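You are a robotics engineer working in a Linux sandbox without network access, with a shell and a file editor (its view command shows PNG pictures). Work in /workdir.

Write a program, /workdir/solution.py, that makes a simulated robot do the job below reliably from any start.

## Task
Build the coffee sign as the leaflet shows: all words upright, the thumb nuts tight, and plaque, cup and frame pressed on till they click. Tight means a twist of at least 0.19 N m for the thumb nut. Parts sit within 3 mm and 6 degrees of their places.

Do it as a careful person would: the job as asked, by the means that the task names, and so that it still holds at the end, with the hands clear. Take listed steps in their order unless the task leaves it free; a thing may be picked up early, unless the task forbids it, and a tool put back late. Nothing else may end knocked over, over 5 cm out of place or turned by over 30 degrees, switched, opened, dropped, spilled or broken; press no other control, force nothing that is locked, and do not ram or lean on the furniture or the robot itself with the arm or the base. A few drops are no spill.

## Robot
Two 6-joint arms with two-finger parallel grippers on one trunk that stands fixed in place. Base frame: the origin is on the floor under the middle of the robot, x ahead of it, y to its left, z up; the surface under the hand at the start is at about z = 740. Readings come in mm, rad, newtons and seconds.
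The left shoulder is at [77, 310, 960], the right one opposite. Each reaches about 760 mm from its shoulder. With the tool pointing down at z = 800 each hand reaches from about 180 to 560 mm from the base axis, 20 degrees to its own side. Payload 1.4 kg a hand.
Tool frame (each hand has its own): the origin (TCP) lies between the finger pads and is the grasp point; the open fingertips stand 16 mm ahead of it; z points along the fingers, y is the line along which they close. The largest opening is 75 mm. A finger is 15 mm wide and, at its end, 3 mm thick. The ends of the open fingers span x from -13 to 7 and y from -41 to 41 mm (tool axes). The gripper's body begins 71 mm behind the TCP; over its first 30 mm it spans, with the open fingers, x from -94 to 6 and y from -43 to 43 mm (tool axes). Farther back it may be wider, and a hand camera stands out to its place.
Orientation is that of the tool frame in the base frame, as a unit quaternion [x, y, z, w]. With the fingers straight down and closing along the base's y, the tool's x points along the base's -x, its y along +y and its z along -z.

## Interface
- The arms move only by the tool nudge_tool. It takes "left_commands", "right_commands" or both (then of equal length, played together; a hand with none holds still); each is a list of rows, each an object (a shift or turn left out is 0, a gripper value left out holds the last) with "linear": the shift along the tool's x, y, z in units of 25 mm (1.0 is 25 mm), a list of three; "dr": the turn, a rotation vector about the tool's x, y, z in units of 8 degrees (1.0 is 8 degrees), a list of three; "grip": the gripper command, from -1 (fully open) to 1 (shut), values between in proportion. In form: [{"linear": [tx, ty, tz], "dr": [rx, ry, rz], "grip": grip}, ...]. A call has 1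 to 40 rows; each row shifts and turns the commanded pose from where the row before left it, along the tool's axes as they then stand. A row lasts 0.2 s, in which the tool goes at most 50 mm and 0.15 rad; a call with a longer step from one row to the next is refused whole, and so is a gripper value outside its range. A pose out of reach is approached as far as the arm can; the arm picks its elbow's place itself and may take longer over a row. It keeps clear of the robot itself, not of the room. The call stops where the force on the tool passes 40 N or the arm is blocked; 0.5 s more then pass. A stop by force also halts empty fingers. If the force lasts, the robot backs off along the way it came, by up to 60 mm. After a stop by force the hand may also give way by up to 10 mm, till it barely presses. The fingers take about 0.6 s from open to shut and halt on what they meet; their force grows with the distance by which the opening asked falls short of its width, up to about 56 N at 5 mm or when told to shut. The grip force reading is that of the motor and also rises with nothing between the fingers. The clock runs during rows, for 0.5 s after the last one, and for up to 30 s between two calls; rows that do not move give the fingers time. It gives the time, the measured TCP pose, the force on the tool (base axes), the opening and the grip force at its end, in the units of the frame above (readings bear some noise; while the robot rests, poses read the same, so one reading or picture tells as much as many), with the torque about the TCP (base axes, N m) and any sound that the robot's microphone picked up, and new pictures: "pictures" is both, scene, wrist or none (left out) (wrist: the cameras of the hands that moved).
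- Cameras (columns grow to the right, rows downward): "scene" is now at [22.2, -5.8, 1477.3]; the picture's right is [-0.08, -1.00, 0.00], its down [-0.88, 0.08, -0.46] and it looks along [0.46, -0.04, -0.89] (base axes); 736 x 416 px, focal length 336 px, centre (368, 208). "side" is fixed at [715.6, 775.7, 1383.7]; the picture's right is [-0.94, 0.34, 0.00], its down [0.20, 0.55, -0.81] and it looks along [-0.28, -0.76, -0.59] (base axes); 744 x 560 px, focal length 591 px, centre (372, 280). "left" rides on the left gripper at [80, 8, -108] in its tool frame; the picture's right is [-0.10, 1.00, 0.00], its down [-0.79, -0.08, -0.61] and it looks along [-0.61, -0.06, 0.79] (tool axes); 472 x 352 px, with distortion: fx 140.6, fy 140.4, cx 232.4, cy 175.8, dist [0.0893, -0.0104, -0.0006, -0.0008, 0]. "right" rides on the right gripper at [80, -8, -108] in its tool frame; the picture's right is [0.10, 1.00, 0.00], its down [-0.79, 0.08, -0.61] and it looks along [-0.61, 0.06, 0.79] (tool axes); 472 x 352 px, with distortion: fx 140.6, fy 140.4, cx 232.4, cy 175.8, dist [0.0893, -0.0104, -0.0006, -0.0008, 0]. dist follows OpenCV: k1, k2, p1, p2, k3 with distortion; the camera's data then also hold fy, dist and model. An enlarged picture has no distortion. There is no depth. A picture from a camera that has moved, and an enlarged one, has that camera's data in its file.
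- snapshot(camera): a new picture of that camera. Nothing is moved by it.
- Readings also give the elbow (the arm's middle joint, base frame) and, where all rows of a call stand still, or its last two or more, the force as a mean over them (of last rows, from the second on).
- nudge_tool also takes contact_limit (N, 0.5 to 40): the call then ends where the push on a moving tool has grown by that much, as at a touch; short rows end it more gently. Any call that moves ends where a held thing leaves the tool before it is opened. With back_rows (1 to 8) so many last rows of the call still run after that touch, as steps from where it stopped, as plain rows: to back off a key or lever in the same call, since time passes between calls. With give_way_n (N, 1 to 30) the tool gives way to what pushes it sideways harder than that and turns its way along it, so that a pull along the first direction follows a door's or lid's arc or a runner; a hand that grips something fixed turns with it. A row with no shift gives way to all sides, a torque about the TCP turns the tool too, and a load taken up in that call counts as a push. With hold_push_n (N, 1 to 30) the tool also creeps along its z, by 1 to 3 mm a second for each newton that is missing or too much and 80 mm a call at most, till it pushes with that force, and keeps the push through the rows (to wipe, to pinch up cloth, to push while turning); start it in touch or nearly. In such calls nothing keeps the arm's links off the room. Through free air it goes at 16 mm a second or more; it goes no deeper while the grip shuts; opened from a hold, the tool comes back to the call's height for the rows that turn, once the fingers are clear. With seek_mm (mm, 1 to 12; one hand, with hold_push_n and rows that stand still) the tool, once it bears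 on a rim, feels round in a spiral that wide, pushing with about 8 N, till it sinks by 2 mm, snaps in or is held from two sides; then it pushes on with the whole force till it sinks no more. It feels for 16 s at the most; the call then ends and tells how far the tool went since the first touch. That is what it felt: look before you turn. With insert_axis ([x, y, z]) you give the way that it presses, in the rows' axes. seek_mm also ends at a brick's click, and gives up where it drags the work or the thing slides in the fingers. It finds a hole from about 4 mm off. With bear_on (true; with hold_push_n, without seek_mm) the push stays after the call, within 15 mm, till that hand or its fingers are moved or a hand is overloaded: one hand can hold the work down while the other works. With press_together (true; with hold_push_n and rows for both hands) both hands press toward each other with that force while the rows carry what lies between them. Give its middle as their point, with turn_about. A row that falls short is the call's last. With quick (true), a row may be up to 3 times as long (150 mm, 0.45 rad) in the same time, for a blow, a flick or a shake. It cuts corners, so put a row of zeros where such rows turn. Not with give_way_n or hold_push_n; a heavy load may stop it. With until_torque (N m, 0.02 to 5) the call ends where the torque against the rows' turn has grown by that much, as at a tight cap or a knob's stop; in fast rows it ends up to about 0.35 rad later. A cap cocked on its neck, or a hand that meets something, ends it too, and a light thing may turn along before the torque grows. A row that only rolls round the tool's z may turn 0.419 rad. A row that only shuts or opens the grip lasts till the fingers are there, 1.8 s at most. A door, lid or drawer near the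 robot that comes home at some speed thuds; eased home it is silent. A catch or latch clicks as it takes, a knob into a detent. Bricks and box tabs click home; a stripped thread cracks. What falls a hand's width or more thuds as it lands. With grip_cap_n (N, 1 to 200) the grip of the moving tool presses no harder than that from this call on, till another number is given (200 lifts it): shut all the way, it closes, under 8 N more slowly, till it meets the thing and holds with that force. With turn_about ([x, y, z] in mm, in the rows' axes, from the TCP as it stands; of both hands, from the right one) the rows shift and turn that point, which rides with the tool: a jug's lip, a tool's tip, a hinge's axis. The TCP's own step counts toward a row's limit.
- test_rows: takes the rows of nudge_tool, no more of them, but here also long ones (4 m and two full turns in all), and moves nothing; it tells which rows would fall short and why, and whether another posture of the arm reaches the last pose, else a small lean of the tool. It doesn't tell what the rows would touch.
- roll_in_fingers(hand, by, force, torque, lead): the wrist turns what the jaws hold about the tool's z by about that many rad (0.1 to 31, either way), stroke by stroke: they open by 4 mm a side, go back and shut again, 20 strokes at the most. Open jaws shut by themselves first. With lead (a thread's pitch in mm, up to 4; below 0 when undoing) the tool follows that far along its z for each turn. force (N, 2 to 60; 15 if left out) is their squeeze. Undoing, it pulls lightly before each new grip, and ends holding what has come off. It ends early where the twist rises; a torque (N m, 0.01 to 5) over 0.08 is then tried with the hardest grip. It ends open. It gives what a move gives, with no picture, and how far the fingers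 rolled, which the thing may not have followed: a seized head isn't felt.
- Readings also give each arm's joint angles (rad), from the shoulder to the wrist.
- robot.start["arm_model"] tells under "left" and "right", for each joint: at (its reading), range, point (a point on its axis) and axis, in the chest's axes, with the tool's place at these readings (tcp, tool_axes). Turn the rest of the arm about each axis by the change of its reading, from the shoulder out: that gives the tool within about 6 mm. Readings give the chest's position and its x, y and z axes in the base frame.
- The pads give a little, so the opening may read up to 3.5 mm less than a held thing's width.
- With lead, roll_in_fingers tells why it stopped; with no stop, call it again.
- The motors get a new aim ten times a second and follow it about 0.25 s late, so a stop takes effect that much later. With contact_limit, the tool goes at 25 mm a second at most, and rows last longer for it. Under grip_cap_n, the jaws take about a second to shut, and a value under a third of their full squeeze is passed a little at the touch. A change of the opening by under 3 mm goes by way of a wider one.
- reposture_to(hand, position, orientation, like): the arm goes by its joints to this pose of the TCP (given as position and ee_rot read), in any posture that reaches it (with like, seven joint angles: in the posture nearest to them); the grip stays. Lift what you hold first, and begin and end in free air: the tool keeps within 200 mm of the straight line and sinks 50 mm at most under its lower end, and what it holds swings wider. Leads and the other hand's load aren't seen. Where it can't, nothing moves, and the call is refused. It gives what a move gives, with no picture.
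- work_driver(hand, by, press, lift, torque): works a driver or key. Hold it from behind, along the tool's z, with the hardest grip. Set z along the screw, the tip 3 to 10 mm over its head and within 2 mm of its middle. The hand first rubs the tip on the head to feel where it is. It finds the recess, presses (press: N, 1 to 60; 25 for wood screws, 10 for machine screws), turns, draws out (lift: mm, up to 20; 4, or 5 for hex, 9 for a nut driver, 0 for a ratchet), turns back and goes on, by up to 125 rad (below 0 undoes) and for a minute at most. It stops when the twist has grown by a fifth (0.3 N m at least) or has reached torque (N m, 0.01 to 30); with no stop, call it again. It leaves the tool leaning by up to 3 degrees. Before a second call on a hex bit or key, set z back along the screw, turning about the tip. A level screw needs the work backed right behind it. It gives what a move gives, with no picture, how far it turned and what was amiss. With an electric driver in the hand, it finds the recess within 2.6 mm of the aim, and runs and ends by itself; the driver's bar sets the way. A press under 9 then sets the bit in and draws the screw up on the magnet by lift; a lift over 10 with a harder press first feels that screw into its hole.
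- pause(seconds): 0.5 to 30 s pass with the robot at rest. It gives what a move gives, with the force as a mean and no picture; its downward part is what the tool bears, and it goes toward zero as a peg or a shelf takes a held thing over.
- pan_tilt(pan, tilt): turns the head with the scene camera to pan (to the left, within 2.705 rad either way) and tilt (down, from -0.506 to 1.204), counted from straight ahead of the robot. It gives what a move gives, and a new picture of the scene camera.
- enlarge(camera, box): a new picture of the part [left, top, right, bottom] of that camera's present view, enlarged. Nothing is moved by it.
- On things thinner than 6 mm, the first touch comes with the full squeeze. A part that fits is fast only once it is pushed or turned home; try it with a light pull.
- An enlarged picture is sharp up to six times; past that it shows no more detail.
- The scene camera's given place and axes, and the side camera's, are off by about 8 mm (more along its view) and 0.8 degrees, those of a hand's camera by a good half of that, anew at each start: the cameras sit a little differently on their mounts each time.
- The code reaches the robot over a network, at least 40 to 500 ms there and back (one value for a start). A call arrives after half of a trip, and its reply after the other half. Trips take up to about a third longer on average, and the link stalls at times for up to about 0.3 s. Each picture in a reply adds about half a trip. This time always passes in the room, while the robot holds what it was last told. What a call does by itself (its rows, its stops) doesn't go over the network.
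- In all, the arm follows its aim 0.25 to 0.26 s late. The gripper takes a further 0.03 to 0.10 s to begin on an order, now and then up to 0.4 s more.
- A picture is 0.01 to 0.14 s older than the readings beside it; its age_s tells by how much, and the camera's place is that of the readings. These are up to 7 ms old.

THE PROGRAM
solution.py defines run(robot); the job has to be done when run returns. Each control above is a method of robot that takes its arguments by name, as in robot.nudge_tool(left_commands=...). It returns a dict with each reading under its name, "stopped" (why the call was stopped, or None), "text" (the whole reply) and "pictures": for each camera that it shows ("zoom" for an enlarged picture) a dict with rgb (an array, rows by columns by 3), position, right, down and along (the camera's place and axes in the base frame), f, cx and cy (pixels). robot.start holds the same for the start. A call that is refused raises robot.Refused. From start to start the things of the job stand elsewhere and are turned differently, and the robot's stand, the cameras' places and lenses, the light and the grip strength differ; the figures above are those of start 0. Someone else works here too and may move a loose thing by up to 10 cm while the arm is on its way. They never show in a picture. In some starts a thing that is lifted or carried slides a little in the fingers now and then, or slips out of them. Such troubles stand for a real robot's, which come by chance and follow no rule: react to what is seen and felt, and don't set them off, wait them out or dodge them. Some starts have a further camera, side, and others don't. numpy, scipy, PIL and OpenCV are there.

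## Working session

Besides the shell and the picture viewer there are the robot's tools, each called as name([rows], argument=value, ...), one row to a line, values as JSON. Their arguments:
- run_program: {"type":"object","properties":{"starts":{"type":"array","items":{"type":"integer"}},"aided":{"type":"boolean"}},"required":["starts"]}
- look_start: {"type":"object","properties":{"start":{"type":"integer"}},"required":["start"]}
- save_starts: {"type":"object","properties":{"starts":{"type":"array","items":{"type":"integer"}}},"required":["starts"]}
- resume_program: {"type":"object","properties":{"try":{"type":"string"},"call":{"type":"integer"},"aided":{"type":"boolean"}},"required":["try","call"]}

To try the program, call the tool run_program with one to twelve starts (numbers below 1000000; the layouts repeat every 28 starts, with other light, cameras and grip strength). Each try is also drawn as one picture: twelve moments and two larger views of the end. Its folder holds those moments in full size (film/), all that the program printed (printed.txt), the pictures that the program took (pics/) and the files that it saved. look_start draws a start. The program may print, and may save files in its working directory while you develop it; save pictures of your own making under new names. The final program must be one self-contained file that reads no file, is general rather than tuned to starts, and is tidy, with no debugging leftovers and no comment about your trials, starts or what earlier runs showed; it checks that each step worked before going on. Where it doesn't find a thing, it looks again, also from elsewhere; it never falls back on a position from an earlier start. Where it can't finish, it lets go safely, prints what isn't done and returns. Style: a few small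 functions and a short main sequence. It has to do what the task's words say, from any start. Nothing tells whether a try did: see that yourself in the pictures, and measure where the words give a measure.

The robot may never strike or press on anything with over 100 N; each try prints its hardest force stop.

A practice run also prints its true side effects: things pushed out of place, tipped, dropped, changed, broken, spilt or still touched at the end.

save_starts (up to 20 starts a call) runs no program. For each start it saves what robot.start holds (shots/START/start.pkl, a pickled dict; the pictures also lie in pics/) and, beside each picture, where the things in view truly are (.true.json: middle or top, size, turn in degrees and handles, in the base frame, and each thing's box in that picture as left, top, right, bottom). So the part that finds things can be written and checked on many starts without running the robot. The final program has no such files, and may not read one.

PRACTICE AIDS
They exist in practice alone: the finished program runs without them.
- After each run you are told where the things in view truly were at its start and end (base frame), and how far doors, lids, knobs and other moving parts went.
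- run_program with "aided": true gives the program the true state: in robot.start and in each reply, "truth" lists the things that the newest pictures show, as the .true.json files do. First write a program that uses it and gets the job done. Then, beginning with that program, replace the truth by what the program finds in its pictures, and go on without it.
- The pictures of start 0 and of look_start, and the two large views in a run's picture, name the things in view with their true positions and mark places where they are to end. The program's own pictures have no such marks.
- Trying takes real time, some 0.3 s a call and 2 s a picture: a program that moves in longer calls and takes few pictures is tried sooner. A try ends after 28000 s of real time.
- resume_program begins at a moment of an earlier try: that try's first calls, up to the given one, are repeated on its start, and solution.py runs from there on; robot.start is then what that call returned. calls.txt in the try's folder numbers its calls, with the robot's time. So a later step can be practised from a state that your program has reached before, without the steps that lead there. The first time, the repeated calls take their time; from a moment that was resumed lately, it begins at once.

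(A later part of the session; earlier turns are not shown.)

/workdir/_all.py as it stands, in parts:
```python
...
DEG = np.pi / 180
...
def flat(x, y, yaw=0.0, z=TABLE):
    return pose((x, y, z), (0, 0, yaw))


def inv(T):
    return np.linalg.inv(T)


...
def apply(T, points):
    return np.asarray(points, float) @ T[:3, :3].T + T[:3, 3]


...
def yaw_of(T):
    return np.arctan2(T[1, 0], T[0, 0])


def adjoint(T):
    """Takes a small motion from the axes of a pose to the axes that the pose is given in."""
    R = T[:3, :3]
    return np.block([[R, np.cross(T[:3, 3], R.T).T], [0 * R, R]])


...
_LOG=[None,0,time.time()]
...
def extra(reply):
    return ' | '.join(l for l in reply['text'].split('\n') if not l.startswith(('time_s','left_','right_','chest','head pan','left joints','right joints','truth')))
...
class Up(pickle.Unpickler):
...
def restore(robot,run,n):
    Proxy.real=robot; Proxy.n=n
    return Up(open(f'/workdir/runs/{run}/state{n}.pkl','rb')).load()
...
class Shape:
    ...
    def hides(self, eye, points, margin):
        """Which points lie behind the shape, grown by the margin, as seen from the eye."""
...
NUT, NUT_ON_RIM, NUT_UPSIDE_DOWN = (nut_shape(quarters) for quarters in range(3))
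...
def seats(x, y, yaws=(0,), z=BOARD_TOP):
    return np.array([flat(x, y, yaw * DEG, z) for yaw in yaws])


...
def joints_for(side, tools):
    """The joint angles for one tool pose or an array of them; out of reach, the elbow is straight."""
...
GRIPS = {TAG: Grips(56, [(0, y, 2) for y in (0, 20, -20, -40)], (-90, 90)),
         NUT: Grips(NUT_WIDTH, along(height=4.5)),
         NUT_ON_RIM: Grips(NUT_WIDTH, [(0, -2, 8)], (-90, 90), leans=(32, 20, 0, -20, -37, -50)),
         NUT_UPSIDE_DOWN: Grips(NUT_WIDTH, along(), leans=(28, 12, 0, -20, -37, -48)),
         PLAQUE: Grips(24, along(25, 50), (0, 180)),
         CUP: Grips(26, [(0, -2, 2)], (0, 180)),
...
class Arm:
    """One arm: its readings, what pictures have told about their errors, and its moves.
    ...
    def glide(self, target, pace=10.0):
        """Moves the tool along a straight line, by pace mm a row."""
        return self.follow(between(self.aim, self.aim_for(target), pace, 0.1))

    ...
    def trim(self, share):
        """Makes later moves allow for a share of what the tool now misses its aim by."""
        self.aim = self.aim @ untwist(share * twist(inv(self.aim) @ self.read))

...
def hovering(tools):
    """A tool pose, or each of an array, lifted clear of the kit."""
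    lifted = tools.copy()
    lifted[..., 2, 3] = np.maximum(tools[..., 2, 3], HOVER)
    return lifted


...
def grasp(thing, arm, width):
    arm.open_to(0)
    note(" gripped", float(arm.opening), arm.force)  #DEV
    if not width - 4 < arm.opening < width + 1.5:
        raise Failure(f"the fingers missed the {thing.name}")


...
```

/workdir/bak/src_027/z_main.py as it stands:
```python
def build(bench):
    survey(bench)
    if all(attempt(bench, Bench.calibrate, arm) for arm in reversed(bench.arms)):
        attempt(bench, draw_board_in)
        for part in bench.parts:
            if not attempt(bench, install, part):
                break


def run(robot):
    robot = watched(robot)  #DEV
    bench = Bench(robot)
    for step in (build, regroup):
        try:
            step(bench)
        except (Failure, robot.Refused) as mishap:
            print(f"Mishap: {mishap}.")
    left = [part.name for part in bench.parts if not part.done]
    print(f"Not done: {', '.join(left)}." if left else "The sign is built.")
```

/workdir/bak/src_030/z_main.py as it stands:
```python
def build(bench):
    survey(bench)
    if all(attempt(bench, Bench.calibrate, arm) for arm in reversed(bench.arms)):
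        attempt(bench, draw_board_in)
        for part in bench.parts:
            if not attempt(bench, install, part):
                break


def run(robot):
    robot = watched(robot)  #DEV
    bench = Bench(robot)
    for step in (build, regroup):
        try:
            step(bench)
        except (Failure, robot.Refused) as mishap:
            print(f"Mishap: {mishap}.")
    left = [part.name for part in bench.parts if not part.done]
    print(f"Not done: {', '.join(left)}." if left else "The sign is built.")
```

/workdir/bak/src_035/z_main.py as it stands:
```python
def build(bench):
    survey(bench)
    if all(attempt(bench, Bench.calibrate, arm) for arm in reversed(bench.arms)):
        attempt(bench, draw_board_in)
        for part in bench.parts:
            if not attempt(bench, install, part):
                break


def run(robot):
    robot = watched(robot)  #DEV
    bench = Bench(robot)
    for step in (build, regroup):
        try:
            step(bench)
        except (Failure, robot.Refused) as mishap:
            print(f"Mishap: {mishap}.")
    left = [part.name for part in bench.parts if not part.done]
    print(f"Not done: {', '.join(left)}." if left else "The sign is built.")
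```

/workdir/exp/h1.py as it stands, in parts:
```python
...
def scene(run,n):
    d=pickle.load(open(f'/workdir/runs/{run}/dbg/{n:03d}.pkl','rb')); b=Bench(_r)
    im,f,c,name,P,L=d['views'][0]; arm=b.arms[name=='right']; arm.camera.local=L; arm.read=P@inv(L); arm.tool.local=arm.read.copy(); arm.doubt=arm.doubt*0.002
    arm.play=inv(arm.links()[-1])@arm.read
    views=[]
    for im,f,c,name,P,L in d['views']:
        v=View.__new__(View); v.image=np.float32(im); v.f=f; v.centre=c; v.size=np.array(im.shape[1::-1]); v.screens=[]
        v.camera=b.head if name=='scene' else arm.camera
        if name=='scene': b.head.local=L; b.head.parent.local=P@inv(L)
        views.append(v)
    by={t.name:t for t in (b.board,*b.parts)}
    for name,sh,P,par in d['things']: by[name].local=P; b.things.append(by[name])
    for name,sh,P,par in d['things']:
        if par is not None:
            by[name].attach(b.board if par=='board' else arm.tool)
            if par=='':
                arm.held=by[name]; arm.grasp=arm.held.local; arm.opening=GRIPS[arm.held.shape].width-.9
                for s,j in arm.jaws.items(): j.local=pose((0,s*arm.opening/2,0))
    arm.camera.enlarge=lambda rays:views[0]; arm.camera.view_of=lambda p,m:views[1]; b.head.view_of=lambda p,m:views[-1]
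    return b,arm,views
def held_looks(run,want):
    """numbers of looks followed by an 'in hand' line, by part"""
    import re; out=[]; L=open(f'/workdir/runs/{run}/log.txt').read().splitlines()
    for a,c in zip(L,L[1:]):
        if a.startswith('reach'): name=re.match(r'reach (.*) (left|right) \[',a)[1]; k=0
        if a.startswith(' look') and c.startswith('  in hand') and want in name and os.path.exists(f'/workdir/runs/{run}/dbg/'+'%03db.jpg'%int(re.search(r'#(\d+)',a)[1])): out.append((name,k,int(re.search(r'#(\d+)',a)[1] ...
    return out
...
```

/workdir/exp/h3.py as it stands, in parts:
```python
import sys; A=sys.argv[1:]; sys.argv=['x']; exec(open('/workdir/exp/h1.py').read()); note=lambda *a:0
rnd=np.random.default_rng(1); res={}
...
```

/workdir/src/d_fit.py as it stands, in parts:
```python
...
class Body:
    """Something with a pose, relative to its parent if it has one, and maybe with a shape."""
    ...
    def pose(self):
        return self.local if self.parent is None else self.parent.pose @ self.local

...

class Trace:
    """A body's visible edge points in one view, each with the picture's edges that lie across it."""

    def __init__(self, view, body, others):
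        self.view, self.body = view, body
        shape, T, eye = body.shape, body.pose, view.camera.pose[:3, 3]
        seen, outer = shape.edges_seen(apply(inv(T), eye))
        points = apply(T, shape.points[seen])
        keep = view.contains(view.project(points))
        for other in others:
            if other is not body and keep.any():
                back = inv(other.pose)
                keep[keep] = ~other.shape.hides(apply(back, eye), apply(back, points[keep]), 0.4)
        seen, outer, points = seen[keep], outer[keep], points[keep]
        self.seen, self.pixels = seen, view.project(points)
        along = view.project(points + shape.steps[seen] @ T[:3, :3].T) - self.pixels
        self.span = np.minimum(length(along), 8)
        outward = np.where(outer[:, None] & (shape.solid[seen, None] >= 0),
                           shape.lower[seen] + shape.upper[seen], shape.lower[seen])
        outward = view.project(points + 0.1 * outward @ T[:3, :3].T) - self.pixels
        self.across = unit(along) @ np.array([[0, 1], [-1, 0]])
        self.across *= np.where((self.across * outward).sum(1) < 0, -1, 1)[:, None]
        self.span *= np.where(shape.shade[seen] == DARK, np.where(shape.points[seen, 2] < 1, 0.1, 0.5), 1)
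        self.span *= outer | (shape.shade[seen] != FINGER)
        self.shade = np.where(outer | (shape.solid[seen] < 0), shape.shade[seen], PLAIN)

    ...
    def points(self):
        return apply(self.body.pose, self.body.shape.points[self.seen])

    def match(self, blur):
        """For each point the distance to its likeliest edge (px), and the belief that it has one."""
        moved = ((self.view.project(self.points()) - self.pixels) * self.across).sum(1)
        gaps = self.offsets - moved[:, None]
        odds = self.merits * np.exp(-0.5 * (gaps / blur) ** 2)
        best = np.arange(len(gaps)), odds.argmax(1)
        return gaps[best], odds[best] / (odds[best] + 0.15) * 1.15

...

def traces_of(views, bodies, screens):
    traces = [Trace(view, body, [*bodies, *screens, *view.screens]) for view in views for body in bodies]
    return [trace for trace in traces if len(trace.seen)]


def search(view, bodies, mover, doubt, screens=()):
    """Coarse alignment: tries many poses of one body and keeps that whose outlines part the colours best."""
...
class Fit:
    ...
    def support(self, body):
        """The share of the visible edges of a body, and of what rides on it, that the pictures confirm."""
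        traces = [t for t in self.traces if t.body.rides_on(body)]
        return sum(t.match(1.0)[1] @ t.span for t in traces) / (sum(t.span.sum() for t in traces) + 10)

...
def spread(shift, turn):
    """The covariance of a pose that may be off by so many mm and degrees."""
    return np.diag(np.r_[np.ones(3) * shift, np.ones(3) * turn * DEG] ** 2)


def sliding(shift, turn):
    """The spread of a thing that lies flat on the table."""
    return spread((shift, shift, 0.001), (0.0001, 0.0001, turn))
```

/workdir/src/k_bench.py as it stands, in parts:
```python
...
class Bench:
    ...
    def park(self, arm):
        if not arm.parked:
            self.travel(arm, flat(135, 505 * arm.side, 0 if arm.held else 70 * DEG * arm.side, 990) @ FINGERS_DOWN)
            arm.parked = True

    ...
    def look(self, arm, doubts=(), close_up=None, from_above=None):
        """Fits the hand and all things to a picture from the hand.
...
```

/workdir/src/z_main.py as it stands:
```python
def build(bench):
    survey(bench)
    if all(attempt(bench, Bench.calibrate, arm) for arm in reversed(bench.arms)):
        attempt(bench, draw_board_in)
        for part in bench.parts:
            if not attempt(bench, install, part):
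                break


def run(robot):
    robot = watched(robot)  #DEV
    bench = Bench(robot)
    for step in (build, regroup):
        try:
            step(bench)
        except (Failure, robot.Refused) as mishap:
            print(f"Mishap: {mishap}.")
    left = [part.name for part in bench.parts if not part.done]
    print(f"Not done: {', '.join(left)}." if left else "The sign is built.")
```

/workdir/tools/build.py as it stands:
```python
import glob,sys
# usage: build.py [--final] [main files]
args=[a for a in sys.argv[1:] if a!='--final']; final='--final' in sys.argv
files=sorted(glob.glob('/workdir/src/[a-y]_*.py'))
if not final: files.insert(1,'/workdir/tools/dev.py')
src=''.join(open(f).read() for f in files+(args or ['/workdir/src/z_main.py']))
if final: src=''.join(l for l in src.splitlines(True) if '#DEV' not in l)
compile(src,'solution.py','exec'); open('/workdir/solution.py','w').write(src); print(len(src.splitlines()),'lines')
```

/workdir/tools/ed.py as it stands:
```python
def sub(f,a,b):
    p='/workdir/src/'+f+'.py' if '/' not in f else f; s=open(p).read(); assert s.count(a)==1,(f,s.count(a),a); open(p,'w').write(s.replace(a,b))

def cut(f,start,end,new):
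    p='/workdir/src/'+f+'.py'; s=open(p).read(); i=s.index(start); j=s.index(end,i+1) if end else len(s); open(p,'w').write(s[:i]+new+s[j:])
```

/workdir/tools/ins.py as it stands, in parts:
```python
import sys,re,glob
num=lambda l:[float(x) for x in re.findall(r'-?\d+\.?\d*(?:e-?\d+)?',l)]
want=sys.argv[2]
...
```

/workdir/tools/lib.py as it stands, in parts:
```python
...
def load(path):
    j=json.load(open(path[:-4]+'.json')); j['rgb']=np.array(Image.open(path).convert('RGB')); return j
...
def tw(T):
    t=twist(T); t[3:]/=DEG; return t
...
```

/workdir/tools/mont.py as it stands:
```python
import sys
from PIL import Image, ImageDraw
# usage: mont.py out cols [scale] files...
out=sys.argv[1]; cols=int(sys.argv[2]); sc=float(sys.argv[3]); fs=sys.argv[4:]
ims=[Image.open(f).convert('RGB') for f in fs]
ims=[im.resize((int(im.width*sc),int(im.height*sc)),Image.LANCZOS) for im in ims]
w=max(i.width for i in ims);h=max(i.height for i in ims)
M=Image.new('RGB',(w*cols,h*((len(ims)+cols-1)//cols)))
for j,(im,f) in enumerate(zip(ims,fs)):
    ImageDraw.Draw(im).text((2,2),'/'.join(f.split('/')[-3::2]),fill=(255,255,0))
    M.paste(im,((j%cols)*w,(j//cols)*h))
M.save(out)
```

```bash
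cd /workdir && cat >> tools/lib.py <<'E'
def _attach(self,parent): self.local,self.parent=inv(parent.pose)@self.pose,parent
Body.attach=_attach
E
cat > exp/h4.py <<'E'
# replay nut looks with variants of the source
import sys,re,io
_open=open
VAR=sys.argv[1]
exec(open('/workdir/exp/h1.py').read())
if VAR!='A':
    i=src.index('class Trace'); j=src.index('def traces_of'); s=src[i:j]
    s=s.replace('apply(back, points[keep]), 0.4','apply(back, points[keep] + (0, 0, 0.6)), 0.4')
    exec(s)
_LOG[0]=io.StringIO()
num=lambda l:[float(x) for x in re.findall(r'-?\d+\.?\d*(?:e-?\d+)?',l)]
for d in sorted(glob.glob('/workdir/runs/'+sys.argv[2])):
    run=d.split('/')[-1]; L=open(d+'/log.txt').read().splitlines(); lastmiss=None
    for l in L:
        if l.startswith('reach'): name=re.match(r'reach (.*) (left|right) \[',l)[1]; first=True
        if l.startswith(' look'): n=int(re.search(r'#(\d+)',l)[1])
        if l.startswith(' miss'): lastmiss=n
        if l.startswith(' depth') and 'nut' in name and first:
            first=False; out=[]
            for k in (lastmiss,n):
                b,arm,views=scene(run,k); p=arm.held
                for _ in range(2):
                    axes=adjoint(inv(arm.grasp) @ pose((0, 0, 10))); c=apply(p.pose,p.shape.corners)
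                    fit=b.look(arm,{p:axes@spread((1.2,.4,.8),(.4,2.5,.4))@axes.T,b.board:sliding(1.5,1)},c,c)
                off=(p.pose-b.board.pose@p.seats[0])[:3,3]; off=flat(0,0,-yaw_of(arm.tool.pose))[:3,:3]@off
                out+=[*off,fit.support(b.board)]
            print(run[-3:],name[:2],lastmiss,n,f'{num(l)[-1]:5.1f}',' '.join(f'{x:6.2f}' for x in out),flush=True)
E
export OMP_NUM_THREADS=1; (python3 exp/h4.py A '035_*' > /tmp/A.txt 2>&1 &  python3 exp/h4.py B '035_*' > /tmp/B.txt 2>&1; wait); paste /tmp/A.txt <(cut -d' ' -f5- /tmp/B.txt | cut -c6-)
```

```text
140 CO 57 58  12.8   1.15  -0.67  12.70   0.83   1.47  -0.93  12.85   0.84	   2.77  -1.15   5.34   0.85   1.43  -0.91  12.73   0.75
140 CO 82 83   0.2   0.27  -0.00   8.99   0.89  -0.03  -0.07  -0.02   0.88	   0.28  -0.01   9.00   0.87  -0.17   0.26  -0.28   0.87
140 FF 102 103   0.6   0.00   0.42   9.50   0.89   0.73  -0.20   0.49   0.87	   0.00   0.45   9.48   0.88   0.70  -0.17   0.47   0.85
140 EE 134 135   1.5   0.44   0.15  10.13   0.88   0.30  -0.17   1.42   0.86	  -0.14   0.35   8.94   0.83   0.08  -0.15   0.92   0.83
141 CO 62 63   0.6  -0.87  -0.44   8.78   0.88   0.65  -0.03   0.51   0.86	  -0.87  -0.45   8.79   0.88   0.65  -0.04   0.50   0.87
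141 FF 84 85  -0.1   0.12  -0.30   8.45   0.83   0.14  -0.31  -0.16   0.82	   0.11  -0.23   8.32   0.85   0.20  -0.40  -0.19   0.84
141 EE 106 107   0.7   0.19   0.45   9.04   0.81   1.82   0.16   0.82   0.80	   0.16   0.45   9.08   0.83   1.80   0.16   0.83   0.82
142 CO 55 56   1.1   0.89  -0.09   9.63   0.89   1.19  -0.20   1.15   0.87	   0.59  -0.16   8.93   0.85   0.84  -0.26   0.52   0.84
142 FF 76 77   0.3  -0.21   0.06   8.83   0.90   0.58  -0.28   0.43   0.90	  -0.20   0.09   8.84   0.86   0.58  -0.27   0.43   0.86
142 EE 101 102   0.3   0.26  -0.49   8.89   0.92   0.25  -0.25   0.27   0.92	   0.29  -0.50   8.90   0.91   0.26  -0.26   0.27   0.91
143 CO 66 67   0.1   0.52  -0.06   9.42   0.89  -0.08   0.17  -0.06   0.90	   0.51  -0.06   9.42   0.87  -0.11   0.16  -0.10   0.87
143 FF 93 94   0.4   0.00   0.03   8.62   0.93   0.03   0.20   0.43   0.93	  -0.08  -0.19   8.47   0.93  -0.11  -0.21   0.07   0.92
143 EE 116 117   0.6  -0.31   0.09   9.91   0.92  -0.06   0.43   0.52   0.93	  -0.30   0.15   9.91   0.92  -0.05   0.49   0.55   0.92
144 CO 63 64   1.1   0.13  -0.09   9.07   0.84   0.30   0.09   1.10   0.84	   0.07  -0.13   9.17   0.85   0.29   0.06   1.17   0.85
144 FF 88 89   7.2   0.10   0.22   9.59   0.77   0.74  -0.32   7.08   0.76	   2.08   0.86   9.42   0.80   2.64   0.33   6.81   0.80
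144 FF 118 119   0.9   0.14   0.27   9.52   0.80   0.09   0.02   0.91   0.79	   0.13   0.26   9.54   0.80   0.11   0.03   0.93   0.79
144 EE 140 141   1.1  -0.30   0.19   9.05   0.85   0.42   0.54   1.15   0.87	  -0.28   0.17   9.09   0.82   0.45   0.50   1.20   0.82
145 CO 59 60   5.3   0.35  -0.29   8.38   0.90   0.95   0.95   5.50   0.90	   0.35  -0.31   8.40   0.88   0.95   0.90   5.50   0.89
145 FF 102 103   6.5   0.54  -0.20   9.78   0.87  -0.97  -0.68   6.40   0.86	   0.55  -0.19   9.80   0.85  -0.83  -0.67   6.49   0.85
145 EE 134 135   0.4   0.28   0.29   8.41   0.91  -0.05  -0.47   0.33   0.92	   0.22   0.28   8.38   0.91  -0.14  -0.49   0.28   0.91
146 CO 49 50   0.4  -0.41   0.11   9.09   0.87   0.06   0.21   0.41   0.87	  -0.34   0.11   9.13   0.87   0.13   0.22   0.45   0.87
146 FF 77 78   0.1   0.21  -0.04   8.14   0.85   0.01   0.09   0.19   0.85	   0.23   0.05   7.89   0.85  -0.05   0.03   0.22   0.85
146 EE 120 121   0.5   0.38   0.41   8.74   0.89   0.16  -0.15   0.53   0.89	   0.36   0.39   8.73   0.89   0.21  -0.13   0.55   0.89
147 CO 62 63   0.5  -0.20  -0.28   8.73   0.88  -0.02  -0.87   0.61   0.89	  -0.21  -0.27   8.72   0.86  -0.03  -0.80   0.57   0.86
147 FF 82 83  -0.1  -0.04  -0.16   9.88   0.89   0.09  -0.23  -0.08   0.89	   0.02  -0.08   9.91   0.85   0.11  -0.22  -0.10   0.85
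147 EE 112 113   1.0  -0.18   0.09   9.64   0.81   0.08  -0.12   1.05   0.84	  -0.51   0.25   9.41   0.84   0.06  -0.10   1.01   0.86
148 CO 46 47  -0.0   0.07  -0.37   9.01   0.89   0.28   0.20  -0.25   0.90	  -0.03  -0.38   8.85   0.87   0.35   0.21  -0.14   0.88
148 FF 66 67   0.3   0.47   0.04   9.54   0.86   0.44   0.44   0.29   0.86	   0.52  -0.01   9.62   0.85   0.47   0.42   0.34   0.85
148 EE 88 89   0.3  -0.06   0.27   9.36   0.91  -0.24  -0.27   0.18   0.91	   0.00   0.28   9.42   0.91  -0.20  -0.27   0.25   0.92
149 CO 63 64   0.3   0.15   0.24   8.43   0.87   0.67  -0.40   0.25   0.88	   0.19   0.24   8.40   0.83   0.56  -0.40   0.18   0.85
149 FF 85 86   0.4  -0.25  -0.08   8.44   0.86   0.52  -0.42   0.48   0.87	  -0.22  -0.06   8.45   0.82   0.63  -0.42   0.55   0.82
149 EE 107 108   0.1   0.38  -0.24   8.78   0.87   0.03  -0.07   0.05   0.86	   0.43  -0.25   8.79   0.86   0.07  -0.06   0.03   0.85
150 CO 65 66   5.9   0.22   0.30   9.41   0.84   0.37   0.67   5.69   0.84	   0.25   0.32   9.39   0.85   0.38   0.68   5.67   0.85
150 FF 90 91   0.9   0.23  -0.35   9.49   0.74   0.91   0.30   0.82   0.81	   1.55  -0.81   9.05   0.81   0.92   0.26   0.80   0.82
151 CO 52 53   0.2   0.02  -0.21   9.24   0.91  -0.42  -0.68   0.13   0.91	  -0.03  -0.01   9.13   0.88  -0.48  -0.40  -0.05   0.89
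151 FF 72 73   0.1  -0.26  -0.39   9.37   0.90   0.38  -0.74   0.09   0.90	  -0.25  -0.42   9.37   0.84   0.43  -0.76   0.10   0.85
151 EE 99 100   0.3   0.20   0.02   8.66   0.92  -0.20  -0.31   0.30   0.92	   0.25   0.04   8.70   0.89  -0.13  -0.30   0.35   0.91
```

```bash
cd /workdir && python3 - <<'E'
exec(open('tools/ed.py').read())
sub('d_fit','''                keep[keep] = ~other.shape.hides(apply(back, eye), apply(back, points[keep]), 0.4)''','''                keep[keep] = ~other.shape.hides(apply(back, eye), apply(back, points[keep] + (0, 0, 0.6)), 0.4)''')
E
tools/lg 035_start140 mount perched slid | awk '/MISHAP/{f=1} f' | sed -n 1,75p | cut -c1-200
```

```text
MISHAP the work has got out of the left hand's reach
 find 1 [('BOARD', 0.84, 447.0, -34.0, -83.0)]
 head [0.79 0.18 2.14 0.05 -0.76 1.05] board:0.87 CO tag:0.96 FF tag:0.93 EE tag:0.82
 find 2 [('LONG_RAIL', 0.84, 466.0, -232.0, 1.0), ('LONG_RAIL', 0.84, 467.0, -446.0, 1.0)]
 find 1 [('PLAQUE', 0.89, 390.0, 258.0, -113.0)]
 ink [5.2185516, 5.5541096]
 find 2 [('SHORT_RAIL', 0.91, 582.0, -342.0, 179.0), ('SHORT_RAIL', 0.89, 429.0, -377.0, 176.0)]
 find 1 [('CUP', 0.75, 300.0, -149.0, -77.0)]
 find 2 [('NUT', 0.87, 377.0, 146.0, 109.0), ('NUT', 0.87, 725.0, 333.0, 96.0)]
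 head [-1.96 1.8 2.37 0.16 -0.59 1. ] #71 board:0.87 CO tag:0.96 FF tag:0.93 EE tag:0.80
put CO nut [480. 160. 0.]
 poor [0.63, 0.63, 0.69]
 look left #72 [3.78 -1.15 1.76 0.21 0.22 0.36] board:0.52 CO tag:0.60 FF tag:0.54 CO nut:0.73
 in hand [-2.4 -0.28 3.49 -1.26 -1.72 -1.4 ]
MISHAP the work has got out of the left hand's reach
 find 1 [('BOARD', 0.87, 447.0, -34.0, -83.0)]
 head [-1.45 2.69 3.4 0.22 -0.63 1.06] board:0.89 CO tag:0.95 FF tag:0.93 EE tag:0.89
 find 2 [('LONG_RAIL', 0.9, 466.0, -232.0, 0.0), ('LONG_RAIL', 0.87, 466.0, -446.0, 1.0)]
 find 1 [('PLAQUE', 0.89, 390.0, 258.0, -113.0)]
 ink [5.0209203, 5.4699826]
 find 2 [('SHORT_RAIL', 0.93, 582.0, -342.0, 179.0), ('SHORT_RAIL', 0.87, 429.0, -376.0, 176.0)]
 find 1 [('CUP', 0.76, 300.0, -148.0, -77.0)]
 find 2 [('NUT', 0.87, 378.0, 146.0, 110.0), ('NUT', 0.77, 499.0, 207.0, 13.0), ('NUT_ON_RIM', 0.52, 605.0, 248.0, -18.0)]
 head [-3.99 3.29 3.33 0.26 -0.47 1.02] #73 board:0.89 CO tag:0.95 FF tag:0.93 EE tag:0.89
put CO nut [480. 160. 0.]
 look left #74 [-0.18 0.62 2.66 -0.11 -0.28 0.07] board:0.51 FF tag:0.59 EE nut:0.01 CO nut:0.71
 in hand [0.16 -0.17 -0.36 0.02 1.05 -0. ]
MISHAP the work has got out of the left hand's reach
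 find 1 [('BOARD', 0.85, 447.0, -34.0, -84.0)]
 head [-2. 2.29 3.23 0.2 -0.62 1.25] board:0.87 CO tag:0.95 FF tag:0.93 EE tag:0.84
 find 2 [('LONG_RAIL', 0.9, 465.0, -231.0, 0.0), ('LONG_RAIL', 0.86, 465.0, -445.0, 1.0)]
 find 1 [('PLAQUE', 0.88, 391.0, 258.0, -113.0)]
 ink [5.018487, 5.4627733]
 find 2 [('SHORT_RAIL', 0.94, 581.0, -342.0, 178.0), ('SHORT_RAIL', 0.87, 428.0, -376.0, 176.0)]
 find 1 [('CUP', 0.76, 299.0, -147.0, -78.0)]
 find 2 [('NUT', 0.86, 378.0, 146.0, 107.0), ('NUT', 0.72, 531.0, 201.0, 29.0), ('NUT', 0.55, 636.0, 243.0, 116.0)]
 head [-5.31 3.1 3.2 0.25 -0.41 1.2 ] #75 board:0.87 CO tag:0.95 FF tag:0.93 EE tag:0.83
put CO nut [496. 256. 0.]
 look left #76 [-1.25 1.37 -0.58 -0.49 -0.06 -0.71] plaque:0.23 FF nut:0.23 CO nut:0.68
 in hand [0.22 -0.1 -0.31 0.02 0.78 -0. ]
 pushed 9.0 -0.4 [7.8 -0.2 6.8] [-6.96 0.13 -2.49]
 find 1 [('BOARD', 0.86, 447.0, -33.0, -84.0)]
 head [-4.41 2.28 3.4 0.2 -0.48 1.31] board:0.88 CO tag:0.96 FF tag:0.93 EE tag:0.84
 find 2 [('LONG_RAIL', 0.89, 465.0, -231.0, 0.0), ('LONG_RAIL', 0.88, 464.0, -445.0, 1.0)]
 find 1 [('PLAQUE', 0.88, 391.0, 259.0, -113.0)]
 ink [5.009459, 5.4614615]
 find 2 [('SHORT_RAIL', 0.94, 581.0, -342.0, 178.0), ('SHORT_RAIL', 0.87, 427.0, -375.0, 176.0)]
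 find 1 [('CUP', 0.76, 299.0, -147.0, -78.0)]
 find 3 [('NUT', 0.91, 494.0, 255.0, -3.0), ('NUT', 0.85, 378.0, 147.0, 107.0), ('NUT', 0.57, 643.0, 318.0, 43.0), ('NUT_ON_RIM', 0.51, 456.0, -22.0, -84.0)]
 head [-6.65 3.17 3.34 0.26 -0.34 1.27] #77 board:0.88 CO tag:0.96 FF tag:0.93 EE tag:0.83
fetch CO nut 0.0 0.15 0.15
reach CO nut left [493.5 254.98 -3.16] [0. 1.] 0.0
 poor [0.74, 0.76]
 look left #78 [0.85 -3.31 1.24 0.19 0.11 0. ] CO nut:0.77 FF nut:0.03
 off [-19.56 1.11 42.63]
 look left #79 [0.01 0.72 -1.74 -0.28 -0.08 -0.11] CO nut:0.78 FF nut:0.05
 off [-1.11 0.48 2.17]
 down [1.1 0.02 0.34] [0.2 0.8 1.1]
 gripped 24.1 [-3.1 -0.1 0.6]
 look left #80 [-1.83 -2.36 5.43 -1.01 -0.88 0.75] board:0.90 CO nut:0.80
 in hand [0.04 -0.1 -2.6 -0.09 1.83 0.54]
 look left #81 [-0.93 0.37 0.22 -0.1 -0.34 -0.13] board:0.88 CO nut:0.73
 in hand [-0.01 0.05 -1. -0.25 3.42 0.2 ]
 miss [-1.3 -0.16 0.96 -3.1 0.3 -0.07]
 poor [1.58, 1.59]
 look left #82 [0.55 -0.16 0.09 -0.08 -0.03 0.14] board:0.89 CO nut:0.77
 in hand [0.07 0.21 -1.16 0.43 3.23 1.33]
 miss [-0.08 -0.26 -0.01 0.23 -0.36 -1.3 ]
 pushed 12.0 1.3 [4. -1.1 8. ] [0.22 0.32 -9.66]
 look left #83 [-0.52 0.56 -0.56 0.25 0.01 -0.04] board:0.89 CO nut:0.74
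 in hand [-0.74 -0.08 -0.44 -0.36 5.59 0.25]
 depth [0.31 0.22 -0.31 -2.2 -0.02 -0.15] 0.17
 look left #84 [0.73 -1.01 1.53 -0.41 0.1 0.05] board:0.91
tighten CO nut left 210.0 -10.0
 poor [1.79, 1.79]
```

```bash
cd /workdir && python3 tools/mont.py /tmp/a.png 2 0.5 runs/035_start140/dbg/07[1357][ab].jpg; tools/lg 035_start140 mount perched slid | awk '/MISHAP the FF/{f=1} f' | sed -n 1,22p | cut -c1-200
```

```text
MISHAP the FF nut is not where it should be
 find 1 [('BOARD', 0.87, 466.0, -13.0, -92.0)]
 head [-6.27 3.29 3.06 0.22 -0.4 1.39] board:0.90 CO tag:0.93 FF tag:0.94 EE tag:0.94 CO nut:0.77
 find 2 [('LONG_RAIL', 0.87, 463.0, -445.0, 1.0), ('LONG_RAIL', 0.86, 464.0, -230.0, 0.0)]
 find 1 [('PLAQUE', 0.89, 391.0, 260.0, -114.0)]
 ink [5.208342, 5.558365]
 find 2 [('SHORT_RAIL', 0.93, 579.0, -341.0, 178.0), ('SHORT_RAIL', 0.88, 426.0, -375.0, 175.0)]
 find 1 [('CUP', 0.75, 298.0, -146.0, -78.0)]
 find 2 [('NUT', 0.85, 727.0, 332.0, 70.0), ('NUT', 0.85, 378.0, 148.0, 109.0)]
 head [-7.71 3.69 2.86 0.25 -0.31 1.37] #97 board:0.90 CO tag:0.93 FF tag:0.94 EE tag:0.94 CO nut:0.77
fetch FF nut 0.16 1.92 2.56
reach FF nut right [377.5 147.96 109.18] [-2.44 1.41] -20.0
 look right #98 [0.26 -3.98 1.43 0.25 -0.13 0.8 ] FF nut:0.88
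 off [3.38 -2.05 31.8 ]
 look right #99 [-0.63 0.54 0.15 -0.02 -0.05 0. ] FF nut:0.88
 off [-0.07 0.55 -0.41]
 down [1.22 -0.09 -0.26] [0.5 -1.1 1.2]
 gripped 24.0 [-3.1 -4.5 1.2]
 look right #100 [1.89 -1. 0.84 0.3 -0.25 0.74] board:0.90 FF nut:0.86
 in hand [0.72 0.1 -1.49 0.19 1.06 0.36]
 poor [1.71, 1.74]
 look right #101 [0.98 1.61 -0.08 -0.07 0.14 -0.25] board:0.89 FF nut:0.88
```

View /tmp/a.png

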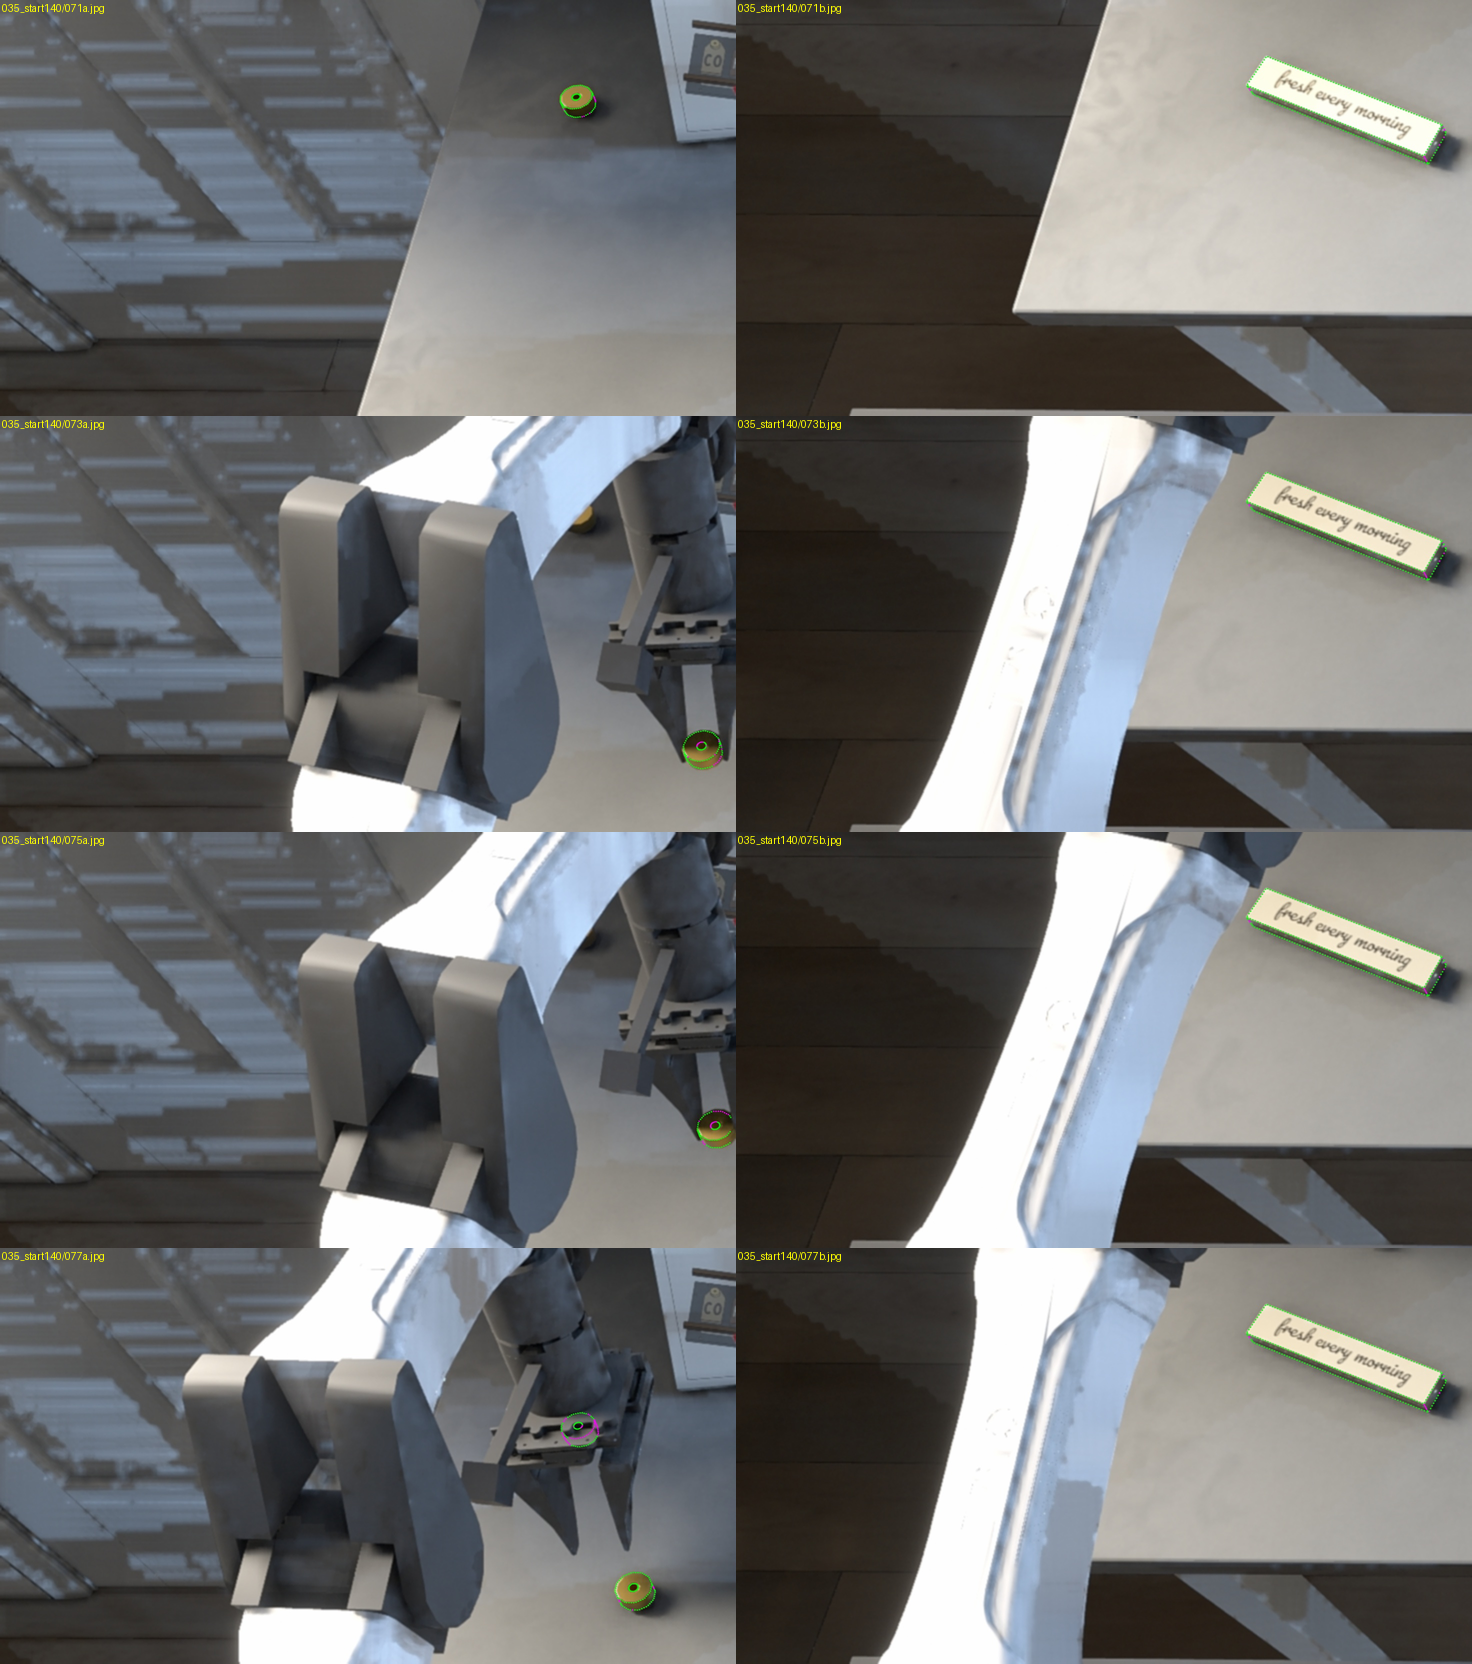

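```bash
cd /workdir && sed -n 438,482p runs/035_start140/calls.txt | tr '\n' ';'; cat > /tmp/q.py <<'E'
exec(open('/workdir/tools/lib.py').read())
for n in (440,452,464):
    b=Up(open(f'/workdir/runs/035_start140/state{n}.pkl','rb')).load(); a=b.arms[0]
    print(n,'read',tw(a.read),'aim',tw(a.aim),'J',joints_for(1,a.read),a.parked,'err',a.errors[:6]/DEG,a.errors[6:9],a.errors[9:12]/DEG,a.errors[12:15],a.errors[15:]/DEG,'grip',a.grip,tw(a.grasp@GRIPS[NUT].poses[a.grip]))
    print(extra(a.reply), a.reply['left_joint angles'])
E
python3 /tmp/q.py
```

```text
438 821.8 s enlarge;439 822.2 s enlarge;440 822.5 s enlarge;441 824.9 s nudge_tool;442 833.8 s nudge_tool;443 836.3 s nudge_tool;444 837.6 s pan_tilt;445 838.0 s enlarge;446 838.5 s enlarge;447 838.9 s enlarge;448 839.3 s enlarge;449 839.6 s enlarge;450 840.0 s enlarge;451 860.4 s nudge_tool;452 860.7 s enlarge;453 862.9 s nudge_tool;454 864.3 s nudge_tool;455 865.5 s nudge_tool;456 866.8 s pan_tilt;457 867.2 s enlarge;458 867.6 s enlarge;459 868.0 s enlarge;460 868.4 s enlarge;461 868.8 s enlarge;462 869.2 s enlarge;463 901.9 s nudge_tool;464 902.2 s enlarge;465 903.6 s nudge_tool;466 905.0 s nudge_tool;467 906.0 s nudge_tool;468 907.2 s pan_tilt;469 907.7 s enlarge;470 908.1 s enlarge;471 908.4 s enlarge;472 908.8 s enlarge;473 909.2 s enlarge;474 909.7 s enlarge;475 936.8 s nudge_tool;476 937.1 s enlarge;477 940.7 s nudge_tool;478 943.8 s nudge_tool;479 946.8 s nudge_tool;480 949.8 s nudge_tool;481 952.8 s nudge_tool;482 955.8 s nudge_tool;440 read [ 482.9    52.8   782.1  -136.53 -106.     -9.71] aim [ 482.75   51.76  785.44 -136.76 -105.87   -9.89] J [-0.66  1.28 -0.95 -0.24  0.14 -1.16] False err [ 3.78 -0.68  0.23  4.31  1.96 -5.8 ] [ 13.6    7.24 -23.69] [-0.2  -2.39 -5.43] [ 1.16 -0.98 -3.96] [ 0.01  1.65 -1.66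] grip 3 [  4.26  -0.03  -3.76  -0.48 -13.58   1.64]
stops so far: 3, the hardest at 40 N [0.658, 1.276, 0.0, 0.632, 1.323, 1.709, -1.159]
452 read [ 515.7   147.4   776.9    11.61 -175.19    8.09] aim [ 483.69  152.48  801.76   11.65 -167.59    4.79] J [-0.25  1.35 -1.1  -0.21 -0.11  0.38] False err [ 4.   -0.51  0.02  4.39  1.99 -5.79] [ 12.95   7.17 -23.01] [-0.25 -2.41 -5.63] [ 1.32 -0.88 -3.38] [ 0.01  1.65 -1.61] grip 3 [  1.97  -0.51  -0.13  -1.92 -15.27   0.39]
left hand out of reach, approached as far as the arm can: row 40 (row 40: joint 4 at its end (1 is at the shoulder); short by 14.0 mm and 0.035 rad) | stops so far: 3, the hardest at 40 N [0.251, 1.354, 0.0, 0.475, 1.356, 1.459, 0.382]
464 read [ 512.6   146.5   789.4     8.43 -175.06    9.66] aim [ 482.51  152.69  801.78    9.18 -166.73    6.23] J [-0.25  1.32 -1.07 -0.2  -0.13  0.35] False err [ 3.92 -0.43  0.01  4.33  2.02 -5.83] [ 12.82   7.18 -22.5 ] [-0.28 -2.4  -5.55] [ 1.32 -0.89 -3.32] [ 0.02  1.65 -1.63] grip 3 [  1.97  -0.51  -0.13  -1.92 -15.27   0.39]
stops so far: 3, the hardest at 40 N [0.251, 1.319, 0.0, 0.497, 1.368, 1.442, 0.346]
```

```bash
cd /workdir && cat > exp/m18.py <<'E'
_take=Arm.take
def take(a,r):
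    _take(a,r); print(r['stopped'],'|',extra(r),'|',joints_for(a.side,a.read),a.read[:3,3],r['time_s'])
def run(robot):
    b=restore(robot,'035_start140',452); Arm.take=take
    _send=Arm.send
    def send(a,rows,**o):
        print('rows',len(rows),[np.r_[25*np.array(r['linear']),8*np.array(r['dr'])] for r in rows[:4]]); return _send(a,rows,**o)
    Arm.send=send
    arm=b.arms[0]; arm.trim(1); arm.glide(hovering(arm.tool.pose), pace=5)
    b.park(arm)
E
python3 tools/build.py exp/m18.py
```

```text
1669 lines
```

resume_program(try="035_start140", call=452)

```text
start 140: the program ran to its end; ended at 865 s after 3 calls; force stops 3, the hardest at 40 N; side effects: cs nut1 is still touched; picture: runs/037_start140/film.png
truly, at the start (base frame, mm): sign board middle [504.0, -41.0, 758.0], turned -84.0 degrees; letter tag middle [472.0, 178.0, 745.0], turned 100.0 degrees; letter tag middle [477.0, 365.0, 745.0], turned -151.0 degrees; letter tag middle [508.0, 260.0, 745.0], turned -89.0 degrees; long frame rail middle [471.0, -235.0, 747.0], turned 2.0 degrees; short frame rail middle [437.0, -382.0, 747.0], turned -93.0 degrees; long frame rail middle [476.0, -451.0, 747.0], turned -177.0 degrees; short frame rail middle [589.0, -343.0, 747.0], turned -90.0 degrees; word plaque middle [314.0, 98.0, 747.0], turned 99.0 degrees; cup ornament middle [301.0, -159.0, 747.0], turned -76.0 degrees; thumb nut middle [373.0, 140.0, 747.0], turned -177.0 degrees; thumb nut middle [394.0, 359.0, 747.0], turned 174.0 degrees; thumb nut middle [714.0, 333.0, 747.0], turned -5.0 degrees; partition wall middle [381.0, -543.0, 783.0], turned -90.0 degrees; end wall middle [436.0, -543.0, 787.0], turned -90.0 degrees
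truly, at the end (base frame, mm): sign board middle [447.0, -37.0, 758.0], turned -82.0 degrees; letter tag middle [455.0, 43.0, 759.0], turned -82.0 degrees; letter tag middle [466.0, -35.0, 759.0], turned -82.0 degrees; letter tag middle [477.0, -112.0, 759.0], turned -82.0 degrees; long frame rail middle [471.0, -235.0, 747.0], turned 2.0 degrees; short frame rail middle [437.0, -382.0, 747.0], turned -93.0 degrees; long frame rail middle [476.0, -451.0, 747.0], turned -177.0 degrees; short frame rail middle [589.0, -343.0, 747.0], turned -90.0 degrees; word plaque middle [383.0, 253.0, 747.0], turned -112.0 degrees; cup ornament middle [301.0, -159.0, 747.0], turned -76.0 degrees; thumb nut middle [373.0, 140.0, 747.0], turned -177.0 degrees; thumb nut middle [454.0, 187.0, 805.0], turned 164.0 degrees; thumb nut middle [714.0, 333.0, 747.0], turned -5.0 degrees; partition wall middle [381.0, -543.0, 783.0], turned -90.0 degrees; leaflet middle [793.0, 50.0, 873.0], turned -84.0 degrees; porch railing middle [381.0, -657.0, 767.0], turned -90.0 degrees
rows 6 [array([ 0.34, -0.37, -4.44, -0.  , -0.  , -0.  ]), array([ 0.34, -0.37, -4.44, -0.  , -0.  , -0.  ]), array([ 0.34, -0.37, -4.44, -0.  , -0.  , -0.  ]), array([ 0.34, -0.37, -4.44, -0.  , -0.  , -0.  ])]
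None | left hand out of reach, approached as far as the arm can: row 3 (row 3: joint 4 at its end (1 is at the shoulder); short by 5.0 mm and 0.0 rad) | stops so far: 3, the hardest at 40 N | [-0.25  1.33 -1.1  -0.21 -0.11  0.38] [519.8 145.3 787.8] 862.2
rows 42 [array([15.57,  6.9 ,  5.35, -1.41,  3.51, -0.43]), array([ -3.84,  15.74, -11.81,   0.17,  -0.39,   0.08]), array([ -2.99,  15.94, -11.64,   0.15,  -0.4 ,   0.08]), array([ -2.13,  16.1 , -11.46,   0.13,  -0.4 ,   0.08])]
None | left hand out of reach, approached as far as the arm can: row 3 (row 3: joint 4 at its end (1 is at the shoulder); short by 11.0 mm and 0.0 rad) | stops so far: 3, the hardest at 40 N | [-0.2   1.24 -0.94 -0.15 -0.11  0.33] [490.7 180.8 803.6] 863.6
None | stops so far: 3, the hardest at 40 N | [-0.2   1.16 -0.79 -0.12 -0.11  0.34] [459.3 184.9 813.2] 864.8
```

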